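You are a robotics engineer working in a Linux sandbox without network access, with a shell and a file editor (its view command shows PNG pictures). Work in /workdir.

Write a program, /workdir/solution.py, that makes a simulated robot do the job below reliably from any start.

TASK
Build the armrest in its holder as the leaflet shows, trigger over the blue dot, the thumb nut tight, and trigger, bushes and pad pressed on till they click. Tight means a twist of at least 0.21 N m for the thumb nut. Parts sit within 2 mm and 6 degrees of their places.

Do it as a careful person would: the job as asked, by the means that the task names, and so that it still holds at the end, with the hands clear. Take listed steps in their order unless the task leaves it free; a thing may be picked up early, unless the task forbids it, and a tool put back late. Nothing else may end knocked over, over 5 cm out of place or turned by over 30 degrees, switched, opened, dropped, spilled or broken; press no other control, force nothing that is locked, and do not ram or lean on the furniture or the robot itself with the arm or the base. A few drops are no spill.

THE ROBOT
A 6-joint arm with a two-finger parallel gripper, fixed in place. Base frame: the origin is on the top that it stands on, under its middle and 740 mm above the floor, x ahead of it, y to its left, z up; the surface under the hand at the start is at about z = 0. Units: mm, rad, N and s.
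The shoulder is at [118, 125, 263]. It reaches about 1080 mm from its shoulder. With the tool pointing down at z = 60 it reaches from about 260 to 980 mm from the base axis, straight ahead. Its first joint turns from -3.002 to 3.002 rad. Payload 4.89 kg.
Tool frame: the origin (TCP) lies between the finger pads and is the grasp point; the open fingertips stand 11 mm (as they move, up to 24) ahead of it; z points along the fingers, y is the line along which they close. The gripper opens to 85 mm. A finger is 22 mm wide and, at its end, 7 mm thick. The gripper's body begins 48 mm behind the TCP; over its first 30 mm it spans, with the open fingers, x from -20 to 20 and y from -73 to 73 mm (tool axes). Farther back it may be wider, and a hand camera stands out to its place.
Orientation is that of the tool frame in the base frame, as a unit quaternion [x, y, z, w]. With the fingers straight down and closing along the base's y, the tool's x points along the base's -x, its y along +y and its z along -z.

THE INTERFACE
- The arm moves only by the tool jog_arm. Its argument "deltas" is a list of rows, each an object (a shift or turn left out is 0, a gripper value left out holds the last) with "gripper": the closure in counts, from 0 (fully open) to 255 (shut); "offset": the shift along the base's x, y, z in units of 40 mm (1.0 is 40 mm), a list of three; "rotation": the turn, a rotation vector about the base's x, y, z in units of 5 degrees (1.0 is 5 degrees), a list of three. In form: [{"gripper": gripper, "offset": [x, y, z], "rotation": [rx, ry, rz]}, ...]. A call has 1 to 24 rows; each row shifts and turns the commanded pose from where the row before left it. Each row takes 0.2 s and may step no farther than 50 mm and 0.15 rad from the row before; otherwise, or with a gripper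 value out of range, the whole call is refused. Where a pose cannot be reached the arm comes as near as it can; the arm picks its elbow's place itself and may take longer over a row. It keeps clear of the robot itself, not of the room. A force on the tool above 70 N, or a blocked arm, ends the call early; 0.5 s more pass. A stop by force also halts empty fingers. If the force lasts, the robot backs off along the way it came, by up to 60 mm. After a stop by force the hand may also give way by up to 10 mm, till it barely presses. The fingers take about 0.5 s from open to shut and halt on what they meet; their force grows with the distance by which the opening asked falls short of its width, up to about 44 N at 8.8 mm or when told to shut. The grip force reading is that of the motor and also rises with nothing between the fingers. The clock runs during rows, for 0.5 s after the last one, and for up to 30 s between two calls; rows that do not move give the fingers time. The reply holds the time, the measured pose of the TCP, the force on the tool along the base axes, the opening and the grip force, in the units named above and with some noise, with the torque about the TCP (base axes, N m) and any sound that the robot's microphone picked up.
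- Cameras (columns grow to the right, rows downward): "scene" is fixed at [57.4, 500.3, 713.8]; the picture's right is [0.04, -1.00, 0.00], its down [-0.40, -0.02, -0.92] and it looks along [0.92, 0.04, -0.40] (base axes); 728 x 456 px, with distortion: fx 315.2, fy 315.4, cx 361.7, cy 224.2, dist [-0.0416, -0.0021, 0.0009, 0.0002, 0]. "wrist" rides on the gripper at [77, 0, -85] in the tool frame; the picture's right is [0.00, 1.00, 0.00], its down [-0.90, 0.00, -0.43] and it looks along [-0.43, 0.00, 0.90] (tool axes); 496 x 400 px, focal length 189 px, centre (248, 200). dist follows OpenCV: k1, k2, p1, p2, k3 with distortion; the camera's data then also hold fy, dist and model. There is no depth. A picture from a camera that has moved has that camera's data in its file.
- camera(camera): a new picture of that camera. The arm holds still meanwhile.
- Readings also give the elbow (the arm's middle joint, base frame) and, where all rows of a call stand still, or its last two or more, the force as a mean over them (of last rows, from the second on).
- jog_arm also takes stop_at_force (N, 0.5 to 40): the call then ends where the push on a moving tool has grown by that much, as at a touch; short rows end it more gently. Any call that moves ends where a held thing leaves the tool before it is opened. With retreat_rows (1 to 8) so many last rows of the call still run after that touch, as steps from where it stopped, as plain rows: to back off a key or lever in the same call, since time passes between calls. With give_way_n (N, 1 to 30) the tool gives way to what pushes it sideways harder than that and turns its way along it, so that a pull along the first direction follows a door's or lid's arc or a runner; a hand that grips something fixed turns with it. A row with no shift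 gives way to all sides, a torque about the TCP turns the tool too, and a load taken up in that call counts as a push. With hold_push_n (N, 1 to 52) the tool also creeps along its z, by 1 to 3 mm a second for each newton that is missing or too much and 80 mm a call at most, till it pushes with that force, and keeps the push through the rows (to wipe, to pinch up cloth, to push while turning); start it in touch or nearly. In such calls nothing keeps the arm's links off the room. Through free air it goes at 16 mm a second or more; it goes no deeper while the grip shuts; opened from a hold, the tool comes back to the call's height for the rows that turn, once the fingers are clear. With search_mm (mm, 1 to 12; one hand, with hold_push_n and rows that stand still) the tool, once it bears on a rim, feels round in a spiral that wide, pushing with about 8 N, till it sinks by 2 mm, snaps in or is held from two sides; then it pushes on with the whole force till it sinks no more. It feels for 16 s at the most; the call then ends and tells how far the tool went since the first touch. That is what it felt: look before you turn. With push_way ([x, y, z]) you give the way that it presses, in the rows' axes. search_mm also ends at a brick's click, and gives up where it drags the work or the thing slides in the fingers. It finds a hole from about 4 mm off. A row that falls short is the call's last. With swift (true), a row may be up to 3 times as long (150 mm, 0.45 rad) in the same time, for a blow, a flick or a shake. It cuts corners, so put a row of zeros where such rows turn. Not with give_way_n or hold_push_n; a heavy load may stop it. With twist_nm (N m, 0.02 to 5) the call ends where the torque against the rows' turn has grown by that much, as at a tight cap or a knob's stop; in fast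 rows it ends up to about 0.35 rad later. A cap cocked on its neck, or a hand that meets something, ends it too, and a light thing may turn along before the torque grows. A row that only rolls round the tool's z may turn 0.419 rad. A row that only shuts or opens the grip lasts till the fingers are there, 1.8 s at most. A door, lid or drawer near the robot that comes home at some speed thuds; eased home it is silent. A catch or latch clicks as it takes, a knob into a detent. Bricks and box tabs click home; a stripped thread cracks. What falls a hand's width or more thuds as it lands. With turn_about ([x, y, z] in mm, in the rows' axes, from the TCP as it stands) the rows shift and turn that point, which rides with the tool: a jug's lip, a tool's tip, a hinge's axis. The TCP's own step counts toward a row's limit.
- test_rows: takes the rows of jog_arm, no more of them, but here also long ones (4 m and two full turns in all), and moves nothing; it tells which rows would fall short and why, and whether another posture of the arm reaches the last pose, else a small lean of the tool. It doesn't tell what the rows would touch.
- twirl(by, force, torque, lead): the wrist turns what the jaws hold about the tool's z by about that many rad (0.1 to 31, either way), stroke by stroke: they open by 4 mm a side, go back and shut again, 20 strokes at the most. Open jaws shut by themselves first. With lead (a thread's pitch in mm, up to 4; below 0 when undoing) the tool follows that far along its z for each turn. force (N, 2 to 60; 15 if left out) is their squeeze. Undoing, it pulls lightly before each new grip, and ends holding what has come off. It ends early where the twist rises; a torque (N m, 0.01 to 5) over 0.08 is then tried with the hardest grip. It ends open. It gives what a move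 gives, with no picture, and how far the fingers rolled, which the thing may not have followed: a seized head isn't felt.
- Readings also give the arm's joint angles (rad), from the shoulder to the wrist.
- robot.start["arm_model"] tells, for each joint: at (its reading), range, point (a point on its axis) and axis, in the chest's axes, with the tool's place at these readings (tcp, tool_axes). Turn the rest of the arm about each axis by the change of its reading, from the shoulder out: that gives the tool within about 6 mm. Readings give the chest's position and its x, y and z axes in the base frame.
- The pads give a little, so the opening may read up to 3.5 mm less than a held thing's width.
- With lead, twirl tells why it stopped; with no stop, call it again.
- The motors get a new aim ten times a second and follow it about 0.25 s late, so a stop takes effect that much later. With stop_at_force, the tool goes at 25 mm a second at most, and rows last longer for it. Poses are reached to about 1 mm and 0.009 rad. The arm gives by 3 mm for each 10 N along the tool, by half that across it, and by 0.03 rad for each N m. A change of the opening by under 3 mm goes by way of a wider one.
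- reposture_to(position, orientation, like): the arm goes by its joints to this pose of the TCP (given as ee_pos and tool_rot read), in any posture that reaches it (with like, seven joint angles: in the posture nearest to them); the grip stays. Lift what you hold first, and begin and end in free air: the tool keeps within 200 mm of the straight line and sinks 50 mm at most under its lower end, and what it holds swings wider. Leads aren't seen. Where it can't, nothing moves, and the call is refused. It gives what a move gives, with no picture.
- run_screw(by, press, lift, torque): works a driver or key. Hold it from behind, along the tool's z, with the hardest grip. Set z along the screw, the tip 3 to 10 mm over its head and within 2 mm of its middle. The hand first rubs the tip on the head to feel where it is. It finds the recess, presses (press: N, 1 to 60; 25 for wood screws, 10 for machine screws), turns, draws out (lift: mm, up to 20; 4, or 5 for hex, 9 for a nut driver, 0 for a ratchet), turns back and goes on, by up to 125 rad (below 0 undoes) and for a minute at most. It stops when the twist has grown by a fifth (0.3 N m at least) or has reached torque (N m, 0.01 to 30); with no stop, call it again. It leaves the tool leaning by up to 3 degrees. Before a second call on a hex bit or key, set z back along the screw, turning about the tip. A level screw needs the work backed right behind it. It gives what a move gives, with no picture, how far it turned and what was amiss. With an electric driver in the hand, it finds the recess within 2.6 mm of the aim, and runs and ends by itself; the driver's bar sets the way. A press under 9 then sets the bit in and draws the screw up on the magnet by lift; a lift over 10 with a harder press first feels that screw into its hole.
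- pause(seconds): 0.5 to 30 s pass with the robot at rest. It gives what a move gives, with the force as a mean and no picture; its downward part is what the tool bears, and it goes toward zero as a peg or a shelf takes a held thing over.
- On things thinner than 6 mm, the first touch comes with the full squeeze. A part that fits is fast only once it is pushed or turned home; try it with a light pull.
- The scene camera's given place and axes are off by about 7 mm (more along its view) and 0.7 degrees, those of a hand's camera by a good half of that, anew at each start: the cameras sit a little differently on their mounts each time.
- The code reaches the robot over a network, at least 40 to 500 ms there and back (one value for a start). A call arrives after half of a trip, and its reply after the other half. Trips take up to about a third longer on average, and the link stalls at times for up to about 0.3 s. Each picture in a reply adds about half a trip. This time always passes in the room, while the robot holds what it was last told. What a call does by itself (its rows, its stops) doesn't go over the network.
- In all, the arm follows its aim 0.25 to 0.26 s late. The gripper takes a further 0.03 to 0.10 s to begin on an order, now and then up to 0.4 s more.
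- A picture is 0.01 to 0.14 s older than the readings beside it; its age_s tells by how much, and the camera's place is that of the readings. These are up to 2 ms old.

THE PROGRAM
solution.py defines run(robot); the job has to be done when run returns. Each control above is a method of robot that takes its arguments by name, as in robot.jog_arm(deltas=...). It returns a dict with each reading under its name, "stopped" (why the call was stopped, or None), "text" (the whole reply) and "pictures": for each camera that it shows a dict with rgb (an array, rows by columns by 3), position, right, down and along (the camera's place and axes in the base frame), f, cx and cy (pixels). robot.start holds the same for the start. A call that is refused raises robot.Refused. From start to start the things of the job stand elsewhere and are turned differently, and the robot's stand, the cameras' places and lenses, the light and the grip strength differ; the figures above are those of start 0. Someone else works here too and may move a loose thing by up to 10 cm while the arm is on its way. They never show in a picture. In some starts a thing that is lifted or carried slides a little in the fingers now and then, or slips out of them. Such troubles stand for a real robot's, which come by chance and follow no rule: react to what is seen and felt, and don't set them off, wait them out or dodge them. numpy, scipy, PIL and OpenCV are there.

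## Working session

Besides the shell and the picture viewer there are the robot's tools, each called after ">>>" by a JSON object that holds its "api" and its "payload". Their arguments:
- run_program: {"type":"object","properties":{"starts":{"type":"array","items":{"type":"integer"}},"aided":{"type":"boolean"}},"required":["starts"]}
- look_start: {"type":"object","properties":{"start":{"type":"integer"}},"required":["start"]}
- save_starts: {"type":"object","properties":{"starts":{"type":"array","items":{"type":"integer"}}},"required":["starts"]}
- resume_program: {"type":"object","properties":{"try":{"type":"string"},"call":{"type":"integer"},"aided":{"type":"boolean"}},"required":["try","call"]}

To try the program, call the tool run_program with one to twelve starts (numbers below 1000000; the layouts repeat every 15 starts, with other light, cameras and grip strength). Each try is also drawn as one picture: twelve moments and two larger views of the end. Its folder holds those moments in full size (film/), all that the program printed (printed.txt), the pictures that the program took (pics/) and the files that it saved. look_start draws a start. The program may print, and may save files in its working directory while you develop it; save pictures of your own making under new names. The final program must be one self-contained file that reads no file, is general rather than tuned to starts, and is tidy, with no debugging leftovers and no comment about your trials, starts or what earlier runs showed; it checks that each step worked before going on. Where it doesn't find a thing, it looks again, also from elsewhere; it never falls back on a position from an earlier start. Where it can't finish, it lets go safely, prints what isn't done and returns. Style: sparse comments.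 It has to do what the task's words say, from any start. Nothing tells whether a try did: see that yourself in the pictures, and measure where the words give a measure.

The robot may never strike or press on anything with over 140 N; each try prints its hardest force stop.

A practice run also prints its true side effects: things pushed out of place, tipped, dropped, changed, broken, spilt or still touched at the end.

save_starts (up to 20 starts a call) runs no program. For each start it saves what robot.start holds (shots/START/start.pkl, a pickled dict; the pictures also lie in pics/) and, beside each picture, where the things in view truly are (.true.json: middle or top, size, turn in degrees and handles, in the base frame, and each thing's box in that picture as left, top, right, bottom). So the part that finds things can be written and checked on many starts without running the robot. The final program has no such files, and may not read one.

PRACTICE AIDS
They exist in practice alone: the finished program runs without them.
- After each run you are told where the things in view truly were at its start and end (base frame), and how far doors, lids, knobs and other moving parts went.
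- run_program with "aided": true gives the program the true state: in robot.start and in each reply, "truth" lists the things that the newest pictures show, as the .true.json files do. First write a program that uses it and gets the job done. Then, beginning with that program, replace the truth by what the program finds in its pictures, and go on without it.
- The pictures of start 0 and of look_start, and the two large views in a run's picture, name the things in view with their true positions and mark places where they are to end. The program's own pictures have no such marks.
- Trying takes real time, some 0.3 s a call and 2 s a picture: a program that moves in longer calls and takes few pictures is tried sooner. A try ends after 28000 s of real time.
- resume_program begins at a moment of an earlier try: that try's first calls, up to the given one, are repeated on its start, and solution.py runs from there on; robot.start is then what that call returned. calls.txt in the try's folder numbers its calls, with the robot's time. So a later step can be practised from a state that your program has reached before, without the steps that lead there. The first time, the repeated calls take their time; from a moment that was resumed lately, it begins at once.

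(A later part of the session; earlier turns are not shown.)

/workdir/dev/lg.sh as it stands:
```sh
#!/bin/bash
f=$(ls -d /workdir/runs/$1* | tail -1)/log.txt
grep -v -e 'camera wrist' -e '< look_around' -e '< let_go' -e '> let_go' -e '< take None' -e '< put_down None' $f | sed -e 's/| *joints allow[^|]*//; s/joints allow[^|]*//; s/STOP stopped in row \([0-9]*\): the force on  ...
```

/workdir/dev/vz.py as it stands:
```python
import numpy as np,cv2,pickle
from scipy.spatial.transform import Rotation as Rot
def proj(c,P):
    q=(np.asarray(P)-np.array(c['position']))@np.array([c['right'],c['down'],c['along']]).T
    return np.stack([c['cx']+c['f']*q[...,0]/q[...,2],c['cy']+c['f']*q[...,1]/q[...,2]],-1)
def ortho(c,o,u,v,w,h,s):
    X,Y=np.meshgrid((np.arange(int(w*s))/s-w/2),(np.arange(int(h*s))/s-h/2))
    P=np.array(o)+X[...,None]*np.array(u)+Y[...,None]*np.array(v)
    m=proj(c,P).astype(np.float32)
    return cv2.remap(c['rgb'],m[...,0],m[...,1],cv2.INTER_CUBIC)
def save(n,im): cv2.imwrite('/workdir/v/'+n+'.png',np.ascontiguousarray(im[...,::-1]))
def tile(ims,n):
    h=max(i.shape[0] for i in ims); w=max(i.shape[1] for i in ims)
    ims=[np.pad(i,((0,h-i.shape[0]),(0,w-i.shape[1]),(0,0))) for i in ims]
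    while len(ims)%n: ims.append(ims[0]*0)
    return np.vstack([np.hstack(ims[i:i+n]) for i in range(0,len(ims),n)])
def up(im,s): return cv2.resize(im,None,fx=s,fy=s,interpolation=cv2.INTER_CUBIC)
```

View /workdir/runs/027_start40/film.png

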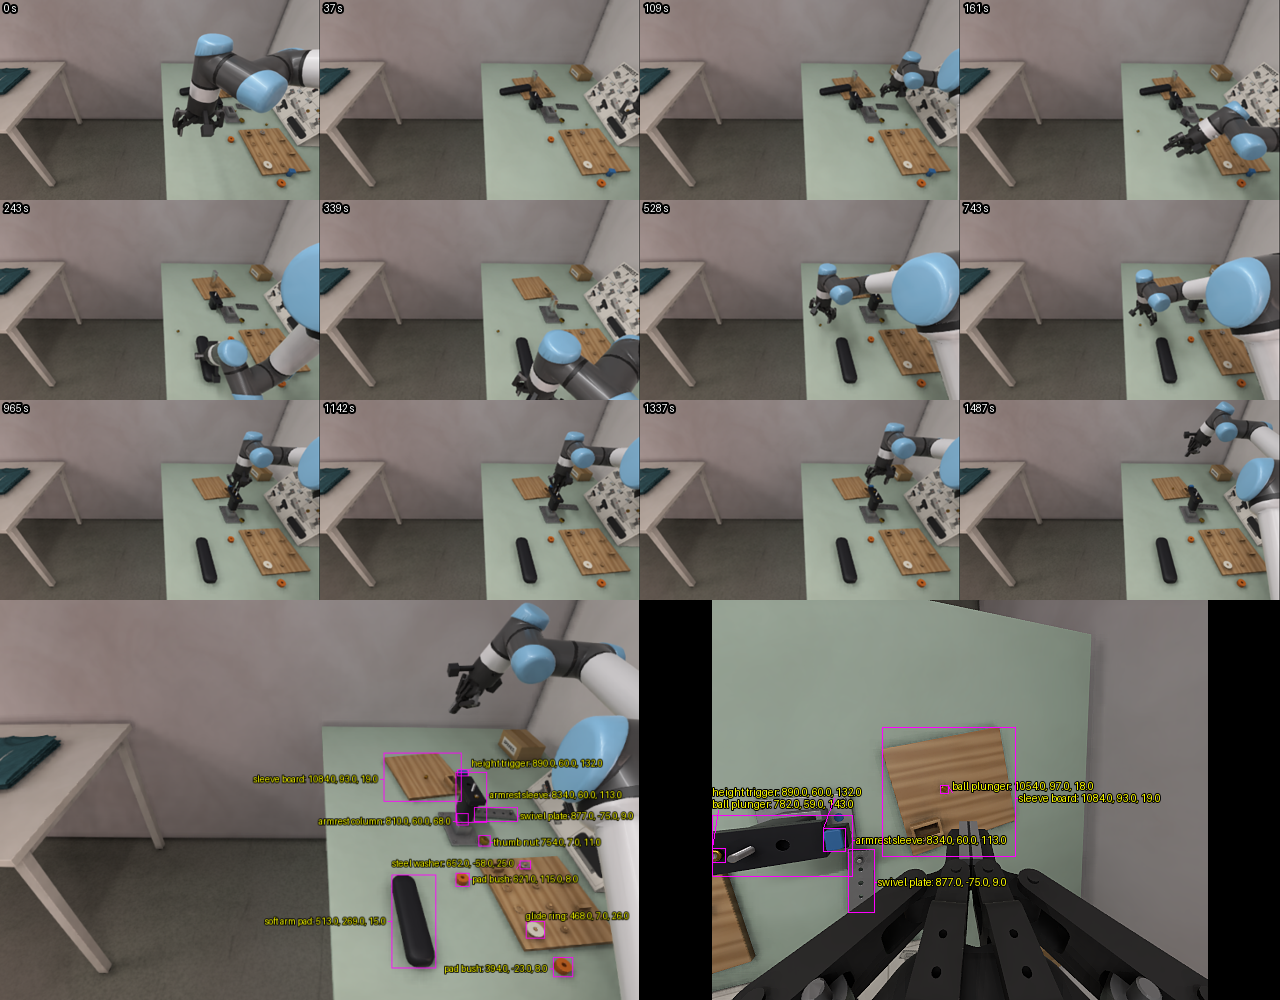

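```bash
cd /workdir; sh dev/lg.sh 027_start40 170 | awk '/#378 /{n=1} n' | grep -v -e '^#[0-9]* [0-9]*r .*F\[[-0-9.,]*\] w[0-9.]* *\(gf[0-9.]*\)\? *$' -e '< plan_build None' -e '< study' -e '> try_step' -e '< try_step' -e '> study' -e '> take' -e '> set_aside' -e '< set_aside' -e recover -e '< lose' | head -130
```

```text
> put_down [300.88,353.64,6.33] up[9.9,56.4]+ yaw16.6
< check_load View held [11.75,0,18.73] up[-55.3,0]+ yaw-0.0 nominal [11.73,0,18.53] up[-55.3,0]+ yaw0.0 support 0.59
#392 5r d=[0,0,-15] g255 {'saf': 4} -> t669.1 p[301.6,359.8,27.4] F[0.1,0.1,0] w11.9 gf24.5 STOPF5| 
< recognise True <ball plunger [301.08,354.25,5.83] up[10.9,56.3]+ yaw-101.7> support 0.74 cpu1
> clear_way <ball plunger [301.08,354.25,5.83] up[10.9,56.3]+ yaw-101.7> [838,61.1,135.1] function
< clear_way False cpu1
< plan_aside Plan(c14.0 w12 pt[0,0,8] tcp[-20.6,0,8] lean0/0 open30.0/30.0 goal[300.88,353.64,6.33] up[9.9,56.4]+ yaw16.6) 
> put_down [300.88,353.64,6.33] up[9.9,56.4]+ yaw16.6
< check_load View held [8.27,0,20.56] up[-57.3,0]- yaw180.0 nominal [8,0,20.6] up[-57.3,0]- yaw180.0 support 0.50
#414 5r d=[0,0,-15] g255 {'saf': 4} -> t700.2 p[301.8,362.3,26.8] F[0.9,-1,0.7] w11.8 gf24.5 STOPF5| 
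< recognise True <ball plunger [302.56,366.63,5.83] up[-10.8,-56.3]+ yaw85.3> support 0.72 cpu1
> clear_way <ball plunger [302.56,366.63,5.83] up[-10.8,-56.3]+ yaw85.3> [838,61.1,135.1] function
< clear_way False cpu2
< plan_aside Plan(c13.8 w12 pt[0,0,8] tcp[20.6,0,8] lean0/0 open30.0/30.0 goal[723.12,366.36,6.33] up[-9.9,-56.4]+ yaw80.0) cpu1
> put_down [723.12,366.36,6.33] up[-9.9,-56.4]+ yaw80.0
< check_load View held [-8.39,0,20.41] up[57.3,0]- yaw179.8 nominal [-8,0,20.6] up[57.3,0]- yaw180.0 support 0.40
#436 5r d=[0,0,-15] g255 {'saf': 4} -> t733.8 p[721.6,358.3,25.2] F[0.1,-0.3,0.3] w11.7 gf24.9 STOPF5| 
< recognise True <ball plunger [723.07,366.65,5.83] up[-9.3,-56.5]+ yaw93.6> support 0.71 cpu1
> clear_way <ball plunger [723.07,366.65,5.83] up[-9.3,-56.5]+ yaw93.6> [838,61.1,135.1] function
< clear_way False cpu2
< plan_aside Plan(c9.5 w12 pt[0,0,10.5] tcp[-16.8,0,24.6] lean60/30 open30.0/30.0 goal[722,360,2.7] yaw20.0) 
> put_down [722,360,2.7] yaw20.0
< check_load View held [-1.18,-0.01,30.73] up[-28.7,0]- yaw-180.0 nominal [-2.25,0,29.69] up[-28.6,0]- yaw180.0 support 0.51
#458 5r d=[0,0,-15] g255 {'saf': 4} -> t769.0 p[705.7,353.9,28.8] F[-0.3,0.8,0.4] w12.0 gf24.4 STOPF5| 
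< recognise True <ball plunger [720.9,360.14,3.28] yaw22.0> support 0.64
< plan_build Plan(c0.7 w12 pt[0,0,8] tcp[0,0,28.6] lean0/0 open30.0/30.0 goal[838,61.08,140.15] up[0.1,-0.3]+ yaw-13.9) 
> insert seat(ball plunger,28.0)
< check_load View held [0.31,0,32.46] up[0.1,0]- yaw-180.0 nominal [0,0,28.6] up[0,0]- yaw180.0 support 0.37
< follow None <sleeve [809.75,61.05,56.9] up[0,-0.3]+ yaw1.1>
< check_load View held [0.26,0,32.43] up[0.1,0]- yaw-180.0 nominal [0,0,28.6] up[0,0]- yaw180.0 support 0.40
< follow None <sleeve [809.72,60.82,56.93] up[0,-0.2]+ yaw1.1>
> feel_in seat(ball plunger,28.0) 5.00
< height 13.78 
< height 5.08 
< height 5.08 
< feel_in True 
< insert None 
> sits <ball plunger [837.82,61.05,140.32] up[0,-0.1]+ yaw-13.9> seat(ball plunger,28.0)
< follow None <sleeve [809.91,60.56,56.99] up[0,0.2]+ yaw1.0>
< sits False <ball plunger [837.95,61.1,137.68] up[-0.2,-0.1]+ yaw1.1> off[0,-0.3,2.4] support 0.55
< recognise True <ball plunger [837.88,60.29,138.47] yaw-122.5> support 0.45 cpu1
< plan_build Plan(c3.6 w12 pt[0,0,8] tcp[0,0,30.6] lean0/0 open30.0/30.0 goal[837.9,61.32,140.29] up[0,0.2]+ yaw1.0) 
> insert seat(ball plunger,28.0)
< check_load View held [0.1,-0.01,31.25] up[0.2,0]- yaw-180.0 nominal [0,0,30.6] up[0,0]- yaw180.0 support 0.41
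< follow None <sleeve [810.17,60.16,57.04] up[-0.1,0.1]+ yaw0.3>
< check_load View held [0.05,-0.01,31.22] up[0.3,0]- yaw-180.0 nominal [0,0,30.6] up[0,0]- yaw180.0 support 0.39
< follow None <sleeve [810.21,60.53,56.98] up[-0.2,0]+ yaw0.2>
> feel_in seat(ball plunger,28.0) 5.00
< height 13.13 
< height 4.33 
< height 4.33 
< feel_in True 
< insert None 
> sits <ball plunger [838.25,60.41,139.71] up[-0.4,0]+ yaw0.2> seat(ball plunger,28.0)
< follow None <sleeve [810.09,61.04,57.03] up[-0.1,-0.4]+ yaw0.2>
< sits False <ball plunger [838.38,60.27,137.2] up[-0.4,-0.7]+ yaw0.5> off[0.4,-0.3,1.8] support 0.50
< recognise True <ball plunger [837.65,60.35,139.83] yaw-4.8> support 0.49 cpu1
< plan_build Plan(c5.8 w12 pt[0,0,8] tcp[4,0,30.6] lean0/0 open30.0/30.0 goal[837.92,60.58,140.39] up[-0.1,-0.4]+ yaw0.2) 
> insert seat(ball plunger,28.0)
< check_load View held [3.8,-0.03,32.94] up[-0.1,0]- yaw-180.0 nominal [4,0,30.6] up[0,0]- yaw180.0 support 0.44
< follow None <sleeve [810.44,60.82,57.05] up[-0.1,-0.3]+ yaw0.2>
< check_load View held [3.71,-0.03,32.89] up[0,0]- yaw-180.0 nominal [4,0,30.6] up[0,0]- yaw180.0 support 0.40
< follow None <sleeve [809.79,60.73,57.11] up[-0.1,-0.3]+ yaw0.2>
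> feel_in seat(ball plunger,28.0) 5.00
< height 13.68 
< height 4.88 
< height 4.88 
< feel_in True 
< insert None 
> sits <ball plunger [837.99,59.56,140.33] up[-0.1,-0.3]+ yaw0.3> seat(ball plunger,28.0)
< follow None <sleeve [809.84,60.85,57.17] up[0,-0.3]+ yaw0.1>
< sits False <ball plunger [837.71,60.79,137.32] up[-0.2,-0.6]+ yaw-0.4> off[-0.2,0.3,1.9] support 0.49
< recognise True <ball plunger [837.8,60.65,137.87] yaw-5.9> support 0.54 cpu1
> clear_way <ball plunger [837.8,60.65,137.87] yaw-5.9> [837.9,60.5,135.5] function
< clear_way False cpu1
< plan_aside None cpu1
> clear_way <ball plunger [837.8,60.65,137.87] yaw-5.9> [837.8,60.7,145.5] function 0
< plan_aside None cpu1
< plan_aside None cpu1
< plan_aside None cpu1
< clear_way False cpu3
> push <ball plunger [837.8,60.65,137.87] yaw-5.9> None
< push False 
> clear_way <ball plunger [837.8,60.65,137.87] yaw-5.9> [837.8,60.7,145.5] function 0
< clear_way False 
> push <ball plunger [837.8,60.65,137.87] yaw-5.9> None
< push False 
! try_step SETBACK the hand cannot get at the ball plunger
< recognise True <ball plunger [838.61,61.29,139.21] yaw-2.4> support 0.46 cpu1
< plan_build Plan(c7.4 w12 pt[0,0,8] tcp[-4,0,30.6] lean0/0 open30.0/30.0 goal[837.86,60.45,140.47] up[0,-0.3]+ yaw-14.9) 
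> insert seat(ball plunger,28.0)
< check_load View held [-2.51,0,31.86] up[-6.5,0]- yaw180.0 nominal [-4,0,30.6] up[0,0]- yaw180.0 support 0.43
< follow None <sleeve [810.08,60.7,57.09] up[-0.1,-0.3]+ yaw0.6>
< check_load View held [-2.49,0,31.87] up[-6.5,0]- yaw180.0 nominal [-4,0,30.6] up[0,0]- yaw180.0 support 0.43
< follow None <sleeve [809.82,60.84,57.1] up[-0.2,-0.2]+ yaw0.5>
> feel_in seat(ball plunger,28.0) 5.00
< height 14.09 
< height 4.99 
< height 4.99 
< feel_in True 
< insert None cpu1
> sits <ball plunger [838.21,61.3,140.48] up[-0.3,-0.3]+ yaw-14.4> seat(ball plunger,28.0)
< follow None <sleeve [810.12,60.72,57.1] up[0,-0.1]+ yaw0.4>
< sits False <ball plunger [838.14,60.8,138] up[-0.5,-0.2]+ yaw-0.5> off[-0.1,0,2.6] support 0.52
< recognise True <ball plunger [837.05,61.05,139.82] yaw128.5> support 0.49 cpu1
< plan_build Plan(c9.1 w12 pt[0,0,8] tcp[0,0,30.6] lean0/0 open30.0/30.0 goal[838.13,60.76,140.4] up[0,-0.1]+ yaw-14.6) 
> insert seat(ball plunger,28.0)
< check_load View held [-0.34,0.01,30.15] up[-0.3,0]- yaw180.0 nominal [0,0,30.6] up[0,0]- yaw180.0 support 0.36
< follow None <sleeve [809.91,60.73,57.07] up[-0.1,-0.1]+ yaw0.5>
< check_load View held [-0.25,0.01,30.22] up[-0.2,0]- yaw180.0 nominal [0,0,30.6] up[0,0]- yaw180.0 support 0.35
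< follow None <sleeve [810.18,60.48,57.01] up[-0.2,-0.1]+ yaw0.5>
> feel_in seat(ball plunger,28.0) 5.00
< height 14.58 
< height 4.68 
< height 4.68 
< feel_in True 
< insert None cpu1
> sits <ball plunger [838.76,60.98,140.1] up[-0.2,-0.2]+ yaw-14.6> seat(ball plunger,28.0)
< follow None <sleeve [810.39,60.55,57.17] up[-0.1,0.2]+ yaw0.2>
< sits False <ball plunger [838.65,60.44,137.93] up[-0.3,0]+ yaw0.4> off[0.3,-0.5,2.4] support 0.52
< recognise True <ball plunger [838.64,59.61,138.54] yaw-158.6> support 0.46 cpu1
< plan_build Plan(c11.1 w12 pt[0,0,8] tcp[7.5,0,30.6] lean0/0 open30.0/30.0 goal[838.31,60.88,140.5] up[-0.1,0.2]+ yaw0.2) 
> insert seat(ball plunger,28.0)
< check_load View held [8.04,0,30.53] up[0.1,0]- yaw-180.0 nominal [7.5,0,30.6] up[0,0]- yaw180.0 support 0.44
< follow None <sleeve [810.34,60.38,57.24] up[0,0.1]+ yaw-0.0>
< check_load View held [8.01,-0.01,30.53] up[0.2,0]- yaw-180.0 nominal [7.5,0,30.6] up[0,0]- yaw180.0 support 0.45
< follow None <sleeve [810.53,60.29,57.28] yaw-0.0>
> feel_in seat(ball plunger,28.0) 5.00
< height 14.00 
< height 5.20 
```

```bash
cd /workdir; cat dev/sh.py; ls runs/027_start40/o*recog* | sed 's/.*\///' | tr '\n' ' '; python3 dev/sh.py 027_start40 'o281*' 'o303*' 'o348*' 'o398*' 'o420*' 'o442*' 'o464*' 'o48*sits*'
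```

```text
import sys,glob,cv2,numpy as np
sys.path.insert(0,'/workdir/dev')
from vz import *
d=sorted(glob.glob('/workdir/runs/'+sys.argv[1]+'*'))[-1]; ims=[]
for n in sys.argv[2:]:
    for f in sorted(glob.glob(f'{d}/{n}.png')):
        im=cv2.imread(f)[...,::-1]; ims+=[im[:,i:i+400] for i in range(0,im.shape[1],400)] if im.shape[1]%400==0 else [im]
save('a',tile(ims,4 if ims[0].shape[1]==400 else 3))
o041_recog.png o045_recog.png o049_recog.png o053_recog.png o058_recog.png o082_recog.png o086_recog.png o097_recog.png o101_recog.png o123_recog.png o154_recog.png o178_recog.png o210_recog.png o246_recog.png o281_recog.png o303_recog.png o325_recog.png o348_recog.png o373_recog.png o377_recog.png o399_recog.png o421_recog.png o443_recog.png o465_recog.png o495_recog.png o526_recog.png o556_recog.png o560_recog.png o590_recog.png o620_recog.png o651_recog.png o655_recog.png o688_recog.png o692_recog.png o725_recog.png o729_recog.png o739_recog.png o743_recog.png o773_recog.png o777_recog.png o787_recog.png o791_recog.png o821_recog.png o825_recog.png o857_recog.png o886_recog.png o891_recog.png o902_recog.png 
```

View /workdir/v/a.png

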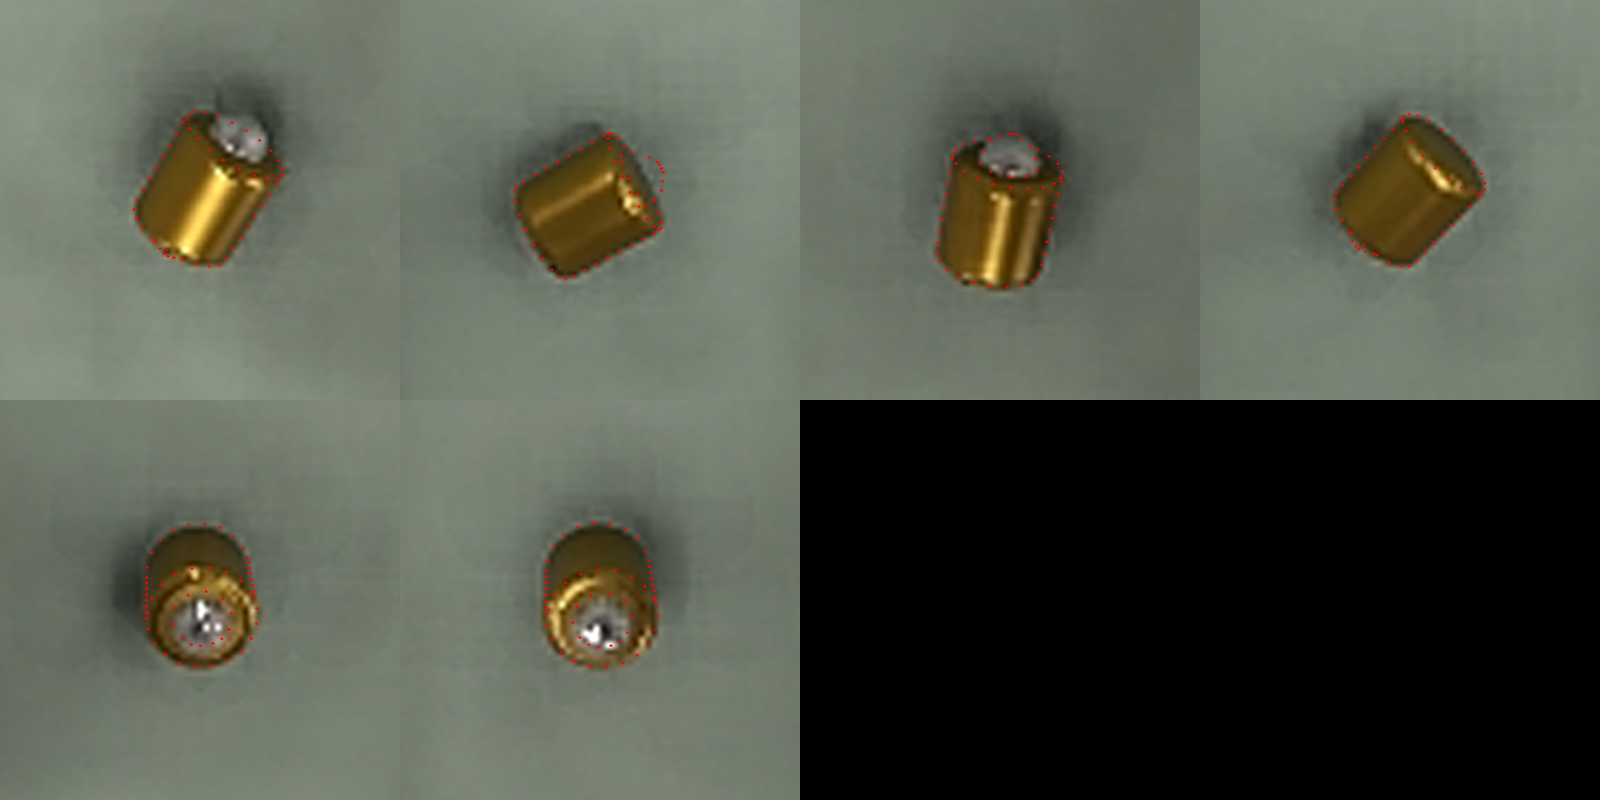

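```bash
cd /workdir; python3 dev/sh.py 027_start40 'o399*' 'o421*' 'o443*' 'o465*' 'o495*' 'o526*'
```

```text
(no output)
```

View /workdir/v/a.png

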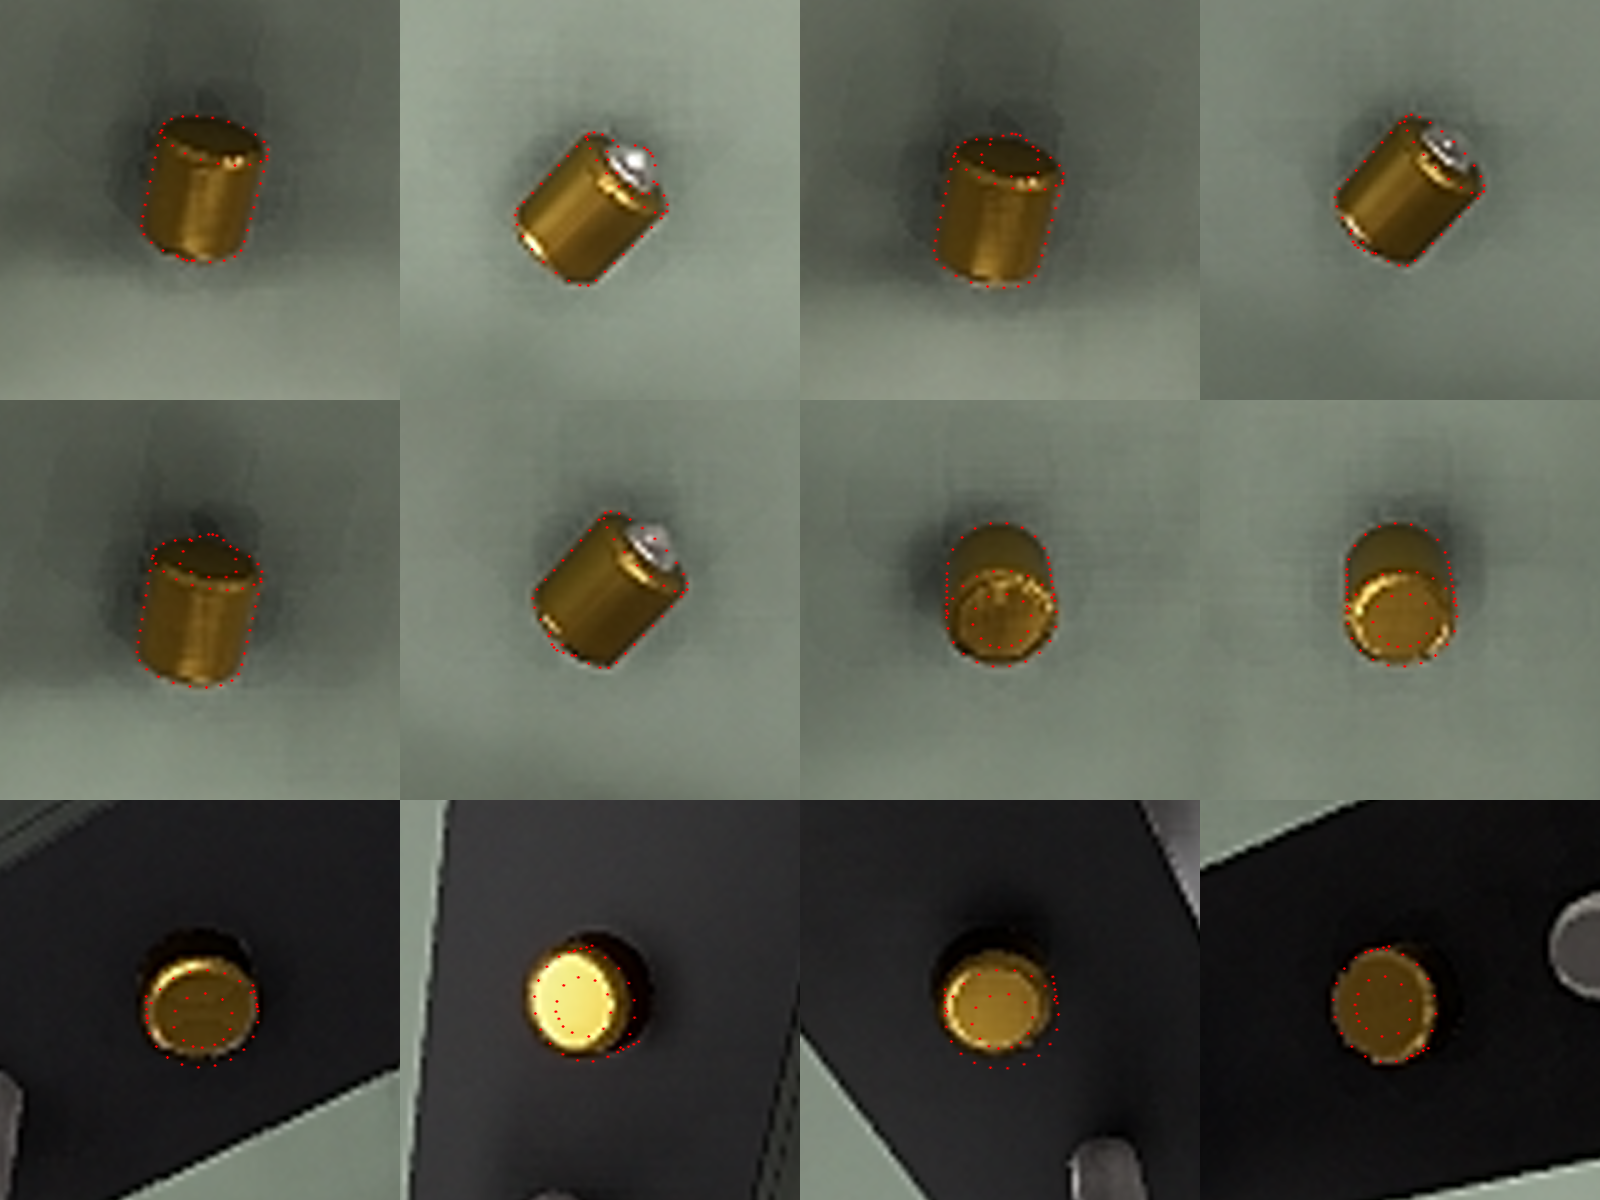

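```bash
cd /workdir; sh dev/lg.sh 027_start40 190 | grep -n -i -e 'above 70' -e refused -e 'blocked' -e 'thud' | head; sh dev/lg.sh 027_start40 190 | awk '/#857 /{n=1} n' | grep -v -e '< plan_build None' -e '< study' -e '> try_step' -e '< try_step' | cut -c1-170 | head -80
```

```text
81:#70 20r d=[-374,338.6,-7.2] g255 -> t150.3 p[486.6,352.7,63.3] F[0.1,-0.5,1.2] w0.0 gf19.9 STOP stopped in row 20: the held thing left the tool; the commanded pose is | heard: thud
546:#360 11r d=[116.5,-299.7,145.2] g255 -> t610.9 p[837.5,76.2,219.8] F[0.4,0.6,0.1] w0.3 gf20.9 STOP stopped in row 10: the held thing left the tool; the commanded pose is | heard: thud
1426:! insert SETBACK jog_arm was refused: row 1 steps farther than a row can; nothing moved
1427:! try_step SETBACK jog_arm was refused: row 1 steps farther than a row can; nothing moved
1430:#873 18r d=[-532.5,307,-133.2] g255 -> t1396.3 p[823.9,75.5,188.3] F[-0.4,0.1,1.9] w0.2 gf20.3 STOP stopped in row 5: the force on the tool passed its limit at 99 N (the | heard: thud | stop
```

```bash
cd /workdir; sh dev/lg.sh 027_start45 230 | sed -n '/checkpoint thumb nut/,$p' | grep -v -e '< plan_build None' -e '< study' -e '> try_step' -e '< try_step' -e '^#[0-9]* [0-9]*r .*F\[[-0-9.,]*\] w[0-9.]* *\(gf[0-9.]*\)\? *$' | head -70; grep twirl runs/027_start45/log.txt | cut -c1-420 | sed -n '1,7p'
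```

```text
==== checkpoint thumb nut after call 493 cpu 122
> study <thumb nut [542.1,312.16,0.11] up[0.1,-0.1]+ yaw59.8>
< recognise True <thumb nut [541.96,312.05,-0.2] yaw84.5> support 0.71 cpu1
< plan_build Plan(c0.0 w28 pt[0,0,6] tcp[0,0,26] lean0/1 open46.0/46.0 goal[808.52,160.14,157.08] up[0.2,-0.6]+ yaw-0.1) 
> take <thumb nut [541.96,312.05,-0.2] yaw84.5> Plan(c0.0 w28 pt[0,0,6] tcp[0,0,26] lean0/1 open46.0/46.0 goal[808.52,160.14,157.08] up[0.2,-0.6]+ yaw-0.1) [2]
> insert seat(thumb nut,0)
< check_load View held [0.51,-0.02,26.08] up[-1,0]- yaw180.0 nominal [0,0,26] up[0,0]- yaw180.0 support 0.60
< follow None <sleeve [808.27,161.1,56.81] up[0.3,-0.6]+ yaw0.1>
< check_load View held [0.53,-0.06,26.07] up[-1.9,0]- yaw180.0 nominal [0,0,26] up[0,0]- yaw180.0 support 0.67
< follow None <sleeve [808.28,160.94,56.81] up[0.3,-0.6]+ yaw0.1>
> feel_in seat(thumb nut,0) 0.00
< height 15.67 
< height 4.27 
< height 4.27 
< feel_in True 
< insert None 
> tighten 
#517 twirl {'by': 18,'force': 15,'torque': 0.3,'lead': 1.25} -> t1031.3 p[808.6,160.3,189.5] F[-0.2,0.1,0.1] w41.7 | fingers rolled: 17.994 | strokes: 7
#518 twirl {'by': 18,'force': 15,'torque': 0.3,'lead': 1.25} -> t1095.6 p[809.2,159.9,190.9] F[0.7,0.1,-0.6] w42.0 | fingers rolled: 16.057 | strokes: 6
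#519 twirl {'by': 18,'force': 15,'torque': 0.3,'lead': 1.25} -> t1098.1 p[808.3,160.8,193.5] F[0.7,-0.7,0.7] w0.0 gf21.9 STOP the jaws are shut,and hold nothing | fingers rolled: 0.0 | strokes: 0 | stopped: the jaws are shut,and h
< tighten False 
> sits <thumb nut [808.88,160.55,161.37] up[0.2,-0.8]+ yaw0.1> seat(thumb nut,0)
< follow None <sleeve [808.65,160.76,56.86] up[0.4,-0.5]+ yaw-0.1>
< sits True <thumb nut [809.81,159.63,156.57] up[0.2,0.5]+ yaw0.8> off[0.4,-0.2,-0.6] support 0.78
> study <thumb nut [809.81,159.63,156.57] up[0.2,0.5]+ yaw0.8>
< recognise True <thumb nut [809.74,159.51,157.34] yaw108.6> support 0.77 cpu1
< plan_build Plan(c2.5 w28 pt[0,0,6] tcp[0,0,28.5] lean0/1 open46.0/46.0 goal[809.42,159.96,157.15] up[0.4,-0.5]+ yaw-0.1) 
> take <thumb nut [809.74,159.51,157.34] yaw108.6> Plan(c2.5 w28 pt[0,0,6] tcp[0,0,28.5] lean0/1 open46.0/46.0 goal[809.42,159.96,157.15] up[0.4,-0.5]+ yaw-0.1) [2]
> tighten 
#540 twirl {'by': 18,'force': 15,'torque': 0.3,'lead': 1.25} -> t1189.2 p[811.4,160,186.7] F[0.1,0.6,0.7] w41.3 | fingers rolled: 17.994 | strokes: 7
#541 twirl {'by': 18,'force': 15,'torque': 0.3,'lead': 1.25} -> t1248.2 p[812.1,159.5,186.2] F[0.2,-0.5,0.1] w41.3 | fingers rolled: 16.057 | strokes: 6
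#542 twirl {'by': 18,'force': 15,'torque': 0.3,'lead': 1.25} -> t1316.2 p[811.1,160.3,188] F[-0.3,0.1,-0.6] w41.3 | fingers rolled: 17.994 | strokes: 7
#543 twirl {'by': 18,'force': 15,'torque': 0.3,'lead': 1.25} -> t1384.7 p[811.2,160.4,187.9] F[0.2,-0.3,-0.3] w41.0 | fingers rolled: 17.994 | strokes: 7
#544 twirl {'by': 18,'force': 15,'torque': 0.3,'lead': 1.25} -> t1444.5 p[811.2,159.9,188.7] F[-0.1,0.3,-0.1] w41.0 | fingers rolled: 17.279 | strokes: 7
< tighten False 
> sits <thumb nut [809.74,159.41,157.32] yaw-1.5> seat(thumb nut,0)
< follow None <sleeve [808.44,160.84,56.89] up[0.5,-0.2]+ yaw-1.8>
< sits True <thumb nut [810,160.36,157.03] up[-0.1,0.3]+ yaw-3.0> off[0.6,0,-0.2] support 0.80
> study <thumb nut [810,160.36,157.03] up[-0.1,0.3]+ yaw-3.0>
< recognise True <thumb nut [809.57,160.21,157.35] yaw-7.0> support 0.76
< plan_build Plan(c4.0 w28 pt[0,0,6] tcp[0,0,26] lean0/1 open46.0/46.0 goal[809.39,160.42,157.18] up[0.5,-0.2]+ yaw-1.8) 
> take <thumb nut [809.57,160.21,157.35] yaw-7.0> Plan(c4.0 w28 pt[0,0,6] tcp[0,0,26] lean0/1 open46.0/46.0 goal[809.39,160.42,157.18] up[0.5,-0.2]+ yaw-1.8) [2]
> tighten 
#565 twirl {'by': 18,'force': 15,'torque': 0.3,'lead': 1.25} -> t1534.5 p[810.2,160.7,183] F[-0.7,0.6,0.1] w41.1 | fingers rolled: 17.994 | strokes: 7
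#566 twirl {'by': 18,'force': 15,'torque': 0.3,'lead': 1.25} -> t1602.4 p[810.7,160.7,183.4] F[-0.7,0.5,0.1] w41.1 | fingers rolled: 17.994 | strokes: 7
#567 twirl {'by': 18,'force': 15,'torque': 0.3,'lead': 1.25} -> t1662.3 p[810.5,160.4,183.1] F[-0.6,-0.4,-0.2] w41.1 | fingers rolled: 16.755 | strokes: 6
#568 twirl {'by': 18,'force': 15,'torque': 0.3,'lead': 1.25} -> t1730.1 p[811.1,160.1,183.6] F[0.3,-0.9,0.1] w41.1 | fingers rolled: 17.994 | strokes: 7
#569 twirl {'by': 18,'force': 15,'torque': 0.3,'lead': 1.25} -> t1797.7 p[810.9,160.7,187] F[1,-0.3,-0.5] w41.1 | fingers rolled: 17.994 | strokes: 7
< tighten False 
> sits <thumb nut [809.59,160.24,157.36] yaw-2.5> seat(thumb nut,0)
< follow None <sleeve [808.38,160.53,56.86] up[0.5,-0.4]+ yaw-1.2>
< sits True <thumb nut [809.06,160.7,157.76] up[0.3,-1.8]+ yaw-0.1> off[-0.2,0.8,0.6] support 0.72
> study <thumb nut [809.06,160.7,157.76] up[0.3,-1.8]+ yaw-0.1>
< recognise True <thumb nut [809.31,160.8,156.95] yaw101.6> support 0.79
< plan_build Plan(c6.6 w28 pt[0,0,6] tcp[0,0,28.5] lean0/1 open46.0/46.0 goal[809.2,159.78,157.16] up[0.5,-0.4]+ yaw-1.2) 
> take <thumb nut [809.31,160.8,156.95] yaw101.6> Plan(c6.6 w28 pt[0,0,6] tcp[0,0,28.5] lean0/1 open46.0/46.0 goal[809.2,159.78,157.16] up[0.5,-0.4]+ yaw-1.2) [2]
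> tighten 
#590 twirl {'by': 18,'force': 15,'torque': 0.3,'lead': 1.25} -> t1886.9 p[809.1,160.1,185.3] F[0.1,0,-0.3] w41.4 | fingers rolled: 17.994 | strokes: 7
#591 twirl {'by': 18,'force': 15,'torque': 0.3,'lead': 1.25} -> t1955.2 p[809.1,159.5,185.6] F[0.8,-0.7,0.9] w41.1 | fingers rolled: 17.994 | strokes: 7
#592 twirl {'by': 18,'force': 15,'torque': 0.3,'lead': 1.25} -> t2023.5 p[810.1,159.9,185.3] F[0.3,-0.1,0.6] w41.1 | fingers rolled: 17.994 | strokes: 7
#593 twirl {'by': 18,'force': 15,'torque': 0.3,'lead': 1.25} -> t2084.0 p[810,159.3,186.5] F[-0.5,0.2,0.6] w41.1 | fingers rolled: 17.628 | strokes: 7
#594 twirl {'by': 18,'force': 15,'torque': 0.3,'lead': 1.25} -> t2151.8 p[809.9,159.2,187.5] F[0,-0.1,0.2] w41.1 | fingers rolled: 17.994 | strokes: 7
< tighten False 
> sits <thumb nut [809.29,160.69,156.93] yaw-4.6> seat(thumb nut,0)
< follow None <sleeve [809,160.39,56.82] up[0,-0.3]+ yaw-0.8>
< sits True <thumb nut [808.61,159.71,157.84] up[0.3,0.5]+ yaw-1.0> off[-0.3,-0.1,0.7] support 0.72
> study <thumb nut [808.61,159.71,157.84] up[0.3,0.5]+ yaw-1.0>
< recognise True <thumb nut [808.49,159.63,156.77] yaw107.8> support 0.76
< plan_build Plan(c8.0 w28 pt[0,0,6] tcp[0,0,26] lean0/0 open46.0/46.0 goal[808.93,159.85,157.11] up[0,-0.3]+ yaw-0.8) 
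> take <thumb nut [808.49,159.63,156.77] yaw107.8> Plan(c8.0 w28 pt[0,0,6] tcp[0,0,26] lean0/0 open46.0/46.0 goal[808.93,159.85,157.11] up[0,-0.3]+ yaw-0.8) [2]
#517 twirl  {'by': 18, 'force': 15, 'torque': 0.3, 'lead': 1.25} -> t1031.3 p[808.6, 160.3, 189.5] F[-0.2, 0.1, 0.1] w41.7 gf0.1  | mean force: [0.05, 0.22, 0.25] | fingers rolled: 17.994 | strokes: 7
#518 twirl  {'by': 18, 'force': 15, 'torque': 0.3, 'lead': 1.25} -> t1095.6 p[809.2, 159.9, 190.9] F[0.7, 0.1, -0.6] w42.0 gf0.0  | mean force: [-0.04, 0.03, -0.06] | fingers rolled: 16.057 | strokes: 6
#519 twirl  {'by': 18, 'force': 15, 'torque': 0.3, 'lead': 1.25} -> t1098.1 p[808.3, 160.8, 193.5] F[0.7, -0.7, 0.7] w0.0 gf21.9 STOP the jaws are shut, and hold nothing | mean force: [-0.25, 0.01, 0.71] | fingers rolled: 0.0 | strokes: 0 | stopped: the jaws are shut, and hold nothing
#540 twirl  {'by': 18, 'force': 15, 'torque': 0.3, 'lead': 1.25} -> t1189.2 p[811.4, 160.0, 186.7] F[0.1, 0.6, 0.7] w41.3 gf0.0  | mean force: [0.22, -0.16, 0.11] | fingers rolled: 17.994 | strokes: 7
#541 twirl  {'by': 18, 'force': 15, 'torque': 0.3, 'lead': 1.25} -> t1248.2 p[812.1, 159.5, 186.2] F[0.2, -0.5, 0.1] w41.3 gf0.0  | mean force: [-0.12, -0.01, 0.01] | fingers rolled: 16.057 | strokes: 6
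#542 twirl  {'by': 18, 'force': 15, 'torque': 0.3, 'lead': 1.25} -> t1316.2 p[811.1, 160.3, 188.0] F[-0.3, 0.1, -0.6] w41.3 gf0.0  | mean force: [0.1, 0.09, 0.19] | fingers rolled: 17.994 | strokes: 7
#543 twirl  {'by': 18, 'force': 15, 'torque': 0.3, 'lead': 1.25} -> t1384.7 p[811.2, 160.4, 187.9] F[0.2, -0.3, -0.3] w41.0 gf0.1  | mean force: [-0.23, -0.21, 0.07] | fingers rolled: 17.994 | strokes: 7
```

```bash
cd /workdir; for r in 027_start45 027_start43 027_start42 027_start46 027_start44; do echo == $r; sh dev/lg.sh $r 200 | sed -n '/checkpoint thumb nut/,/checkpoint pad bush/p' | sed -n '/> feel_in/,/< tighten/p' | head -16; done; sh dev/lg.sh 027_start45 200 | grep -e 'thumb nut' -e '< sits' | head -40
```

```text
== 027_start45
> feel_in seat(thumb nut,0) 0.00
< height 15.67 
#516 3r d=[0,0,-11.3] g255 {'saf': 4} -> t970.9 p[809.3,160.5,187.5] F[-0.3,-0.2,-0.6] w27.7 gf26.6 
< height 4.27 
< height 4.27 
< feel_in True 
< insert None 
> tighten 
#517 twirl {'by': 18,'force': 15,'torque': 0.3,'lead': 1.25} -> t1031.3 p[808.6,160.3,189.5] F[-0.2,0.1,0.1] w41.7 | fingers rolled: 17.994 | strokes: 7
#518 twirl {'by': 18,'force': 15,'torque': 0.3,'lead': 1.25} -> t1095.6 p[809.2,159.9,190.9] F[0.7,0.1,-0.6] w42.0 | fingers rolled: 16.057 | strokes: 6
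#519 twirl {'by': 18,'force': 15,'torque': 0.3,'lead': 1.25} -> t1098.1 p[808.3,160.8,193.5] F[0.7,-0.7,0.7] w0.0 gf21.9 STOP the jaws are shut,and hold nothing | fingers rolled: 0.0 | strokes: 0 | st
#520 3r d=[0,0,35] g255 -> t1099.4 p[808.5,159.1,229.2] F[-1,0,-0.9] w0.0 gf22.2 
< tighten False 
== 027_start43
> feel_in seat(thumb nut,0) 0.00
< height 15.88 
#384 3r d=[0,0,-11.5] g255 {'saf': 4} -> t663.4 p[859,259.7,190.1] F[-0.2,-0.7,0.3] w26.2 gf28.5 STOPF3| 
< height 8.28 
< height 8.28 
< feel_in True 
< insert None cpu1
> tighten 
#385 twirl {'by': 18,'force': 15,'torque': 0.3,'lead': 1.25} -> t724.0 p[861,258.2,187.4] F[-0.3,0.1,-0.4] w40.8 | fingers rolled: 17.994 | strokes: 7
#386 twirl {'by': 18,'force': 15,'torque': 0.3,'lead': 1.25} -> t789.6 p[860.3,259.1,184.4] F[0.6,0,-0.4] w40.8 | fingers rolled: 17.994 | strokes: 7
#387 twirl {'by': 18,'force': 15,'torque': 0.3,'lead': 1.25} -> t813.9 p[860.8,260.6,184.5] F[-0.1,-0.1,-1] w40.2 STOP the twist at the wrist rose to the torque asked for | fingers rolled: 2.286 | str
#388 3r d=[0,0,35] g134 -> t815.2 p[860.7,260.5,219.4] F[0.7,-0.4,-0.6] w40.2 
< tighten True 
== 027_start42
> feel_in seat(thumb nut,0) 0.00
< height 16.26 
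#359 3r d=[0,0,-11.9] g255 {'saf': 4} -> t591.4 p[810.7,209.8,191.5] F[0.1,0.1,1.1] w28.1 gf40.2 STOPF3| 
< height 7.36 
< height 7.36 
< feel_in True 
< insert None 
> tighten 
#360 twirl {'by': 18,'force': 15,'torque': 0.3,'lead': 1.25} -> t652.2 p[811.9,208.9,188.1] F[0.3,0.1,0.6] w41.9 | fingers rolled: 17.994 | strokes: 7
#361 twirl {'by': 18,'force': 15,'torque': 0.3,'lead': 1.25} -> t718.0 p[811.2,209.7,186.7] F[0.3,0.9,0.6] w41.9 | fingers rolled: 17.994 | strokes: 7
#362 twirl {'by': 18,'force': 15,'torque': 0.3,'lead': 1.25} -> t741.7 p[810.8,210.3,186.5] F[-0.3,-0.3,-0.3] w41.9 STOP the twist at the wrist rose to the torque asked for | fingers rolled: 2.007 | s
#363 3r d=[0,0,35] g129 -> t742.9 p[810.1,210,221.7] F[-0.7,-1.1,0.2] w41.9 
< tighten True 
== 027_start46
> feel_in seat(thumb nut,0) -0.00
< height 16.83 
#363 4r d=[0,0,-12.4] g255 {'saf': 4} -> t583.2 p[810.4,109.6,191] F[-0.2,0.4,-0.4] w27.6 gf28.7 STOPF4| 
< height 7.43 
< height 7.43 
< feel_in True 
< insert None 
> tighten 
#364 twirl {'by': 18,'force': 15,'torque': 0.3,'lead': 1.25} -> t642.8 p[808.8,110,189.3] F[0.1,0,0.4] w42.2 | fingers rolled: 17.994 | strokes: 7
#365 twirl {'by': 18,'force': 15,'torque': 0.3,'lead': 1.25} -> t702.3 p[807.8,110.9,186.3] F[0.1,0.3,-0.1] w40.9 | fingers rolled: 16.057 | strokes: 6
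#366 twirl {'by': 18,'force': 15,'torque': 0.3,'lead': 1.25} -> t736.3 p[808.9,110.4,186.3] F[-0.3,0,-1] w41.1 STOP the twist at the wrist rose to the torque asked for | fingers rolled: 3.997 | stroke
#367 3r d=[0,0,35] g131 -> t737.4 p[808,111.5,221.9] F[-1,0.4,0.1] w41.1 
< tighten True 
== 027_start44
> feel_in seat(thumb nut,0) 0.00
< height 18.88 
#703 4r d=[0,0,-14.5] g255 {'saf': 4} -> t1507.2 p[809.1,60.2,190] F[1.4,-0.5,0] w27.0 gf33.5 STOPF4| 
< height 7.48 
< height 7.48 
< feel_in True 
< insert None 
> tighten 
#704 twirl {'by': 18,'force': 15,'torque': 0.3,'lead': 1.25} -> t1567.1 p[810.5,59.7,187.2] F[0.2,0,0] w40.7 | fingers rolled: 17.994 | strokes: 7
#705 twirl {'by': 18,'force': 15,'torque': 0.3,'lead': 1.25} -> t1634.5 p[810.9,59.4,185] F[0.4,0.7,0.9] w40.7 | fingers rolled: 17.994 | strokes: 7
#706 twirl {'by': 18,'force': 15,'torque': 0.3,'lead': 1.25} -> t1659.0 p[811.1,59.9,185.1] F[-0.3,-0.2,-1] w40.7 STOP the twist at the wrist rose to the torque asked for | fingers rolled: 2.356 | str
#707 3r d=[0,0,35] g133 -> t1660.6 p[810.4,59.2,220.5] F[0.5,0.4,0.8] w40.7 
< tighten True 
< recognise True <thumb nut [726.6,220.97,13.17] up[32.1,-47.5]+ yaw-178.3> support 0.73
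<thumb nut [726.6,220.97,13.17] up[32.1,-47.5]+ yaw-178.3>
> set_aside <thumb nut [726.6,220.97,13.17] up[32.1,-47.5]+ yaw-178.3>
> study <thumb nut [726.6,220.97,13.17] up[32.1,-47.5]+ yaw-178.3>
< recognise True <thumb nut [726.44,220.89,13.91] up[30.9,-48.2]- yaw-51.4> support 0.75
> take <thumb nut [726.44,220.89,13.91] up[30.9,-48.2]- yaw-51.4> Plan(c7.2 w28 pt[0,0,6] tcp[16.7,0,22] lean30/60 open46.0/46.0 goal[542,314,0.3] yaw60.0) [2]
< sits True <column [808.57,160.12,8.28] up[0.2,-0.1]+ yaw-0.2> off[-0.3,-0.2,0.3] support 0.68
< sits True <sleeve [808.15,160.93,56.65] up[0.2,-0.5]+ yaw-0.2> off[-0.7,0.1,-0.4] support 0.79
< sits True <trigger [888.55,160.35,110.11] up[-0.5,0.4]+ yaw-0.8> off[0.2,0.2,0.4] support 0.74
< sits True <ball plunger [780.62,160.19,135.37] up[-0.1,-0.3]+ yaw0.4> off[0.1,-0.1,0.2] support 0.73
< sits True <ball plunger [836.3,159.77,135.15] up[-0.1,-0.2]+ yaw0.4> off[-0.1,-0.4,0] support 0.75
< sits True <glide ring [808.41,160.1,144.06] up[-0.4,0.6]+ yaw0.1> off[0.1,0.1,0.4] support 0.63
< sits True <swivel plate [808.01,160.9,148.04] up[0,-0.3]+ yaw0.3> off[-0.6,0.5,0.3] support 0.75
< sits True <washer [808.58,159.47,155.07] up[0.9,-0.4]+ yaw-0.2> off[0.1,-0.7,0.3] support 0.55
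==== checkpoint thumb nut after call 493 cpu 122
> try_step seat(thumb nut,0)
> study <thumb nut [542.1,312.16,0.11] up[0.1,-0.1]+ yaw59.8>
< recognise True <thumb nut [541.96,312.05,-0.2] yaw84.5> support 0.71 cpu1
> take <thumb nut [541.96,312.05,-0.2] yaw84.5> Plan(c0.0 w28 pt[0,0,6] tcp[0,0,26] lean0/1 open46.0/46.0 goal[808.52,160.14,157.08] up[0.2,-0.6]+ yaw-0.1) [2]
> insert seat(thumb nut,0)
> feel_in seat(thumb nut,0) 0.00
> sits <thumb nut [808.88,160.55,161.37] up[0.2,-0.8]+ yaw0.1> seat(thumb nut,0)
< sits True <thumb nut [809.81,159.63,156.57] up[0.2,0.5]+ yaw0.8> off[0.4,-0.2,-0.6] support 0.78
> try_step seat(thumb nut,0)
> study <thumb nut [809.81,159.63,156.57] up[0.2,0.5]+ yaw0.8>
< recognise True <thumb nut [809.74,159.51,157.34] yaw108.6> support 0.77 cpu1
> take <thumb nut [809.74,159.51,157.34] yaw108.6> Plan(c2.5 w28 pt[0,0,6] tcp[0,0,28.5] lean0/1 open46.0/46.0 goal[809.42,159.96,157.15] up[0.4,-0.5]+ yaw-0.1) [2]
> sits <thumb nut [809.74,159.41,157.32] yaw-1.5> seat(thumb nut,0)
< sits True <thumb nut [810,160.36,157.03] up[-0.1,0.3]+ yaw-3.0> off[0.6,0,-0.2] support 0.80
> try_step seat(thumb nut,0)
> study <thumb nut [810,160.36,157.03] up[-0.1,0.3]+ yaw-3.0>
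< recognise True <thumb nut [809.57,160.21,157.35] yaw-7.0> support 0.76
> take <thumb nut [809.57,160.21,157.35] yaw-7.0> Plan(c4.0 w28 pt[0,0,6] tcp[0,0,26] lean0/1 open46.0/46.0 goal[809.39,160.42,157.18] up[0.5,-0.2]+ yaw-1.8) [2]
> sits <thumb nut [809.59,160.24,157.36] yaw-2.5> seat(thumb nut,0)
< sits True <thumb nut [809.06,160.7,157.76] up[0.3,-1.8]+ yaw-0.1> off[-0.2,0.8,0.6] support 0.72
> try_step seat(thumb nut,0)
> study <thumb nut [809.06,160.7,157.76] up[0.3,-1.8]+ yaw-0.1>
< recognise True <thumb nut [809.31,160.8,156.95] yaw101.6> support 0.79
> take <thumb nut [809.31,160.8,156.95] yaw101.6> Plan(c6.6 w28 pt[0,0,6] tcp[0,0,28.5] lean0/1 open46.0/46.0 goal[809.2,159.78,157.16] up[0.5,-0.4]+ yaw-1.2) [2]
> sits <thumb nut [809.29,160.69,156.93] yaw-4.6> seat(thumb nut,0)
```

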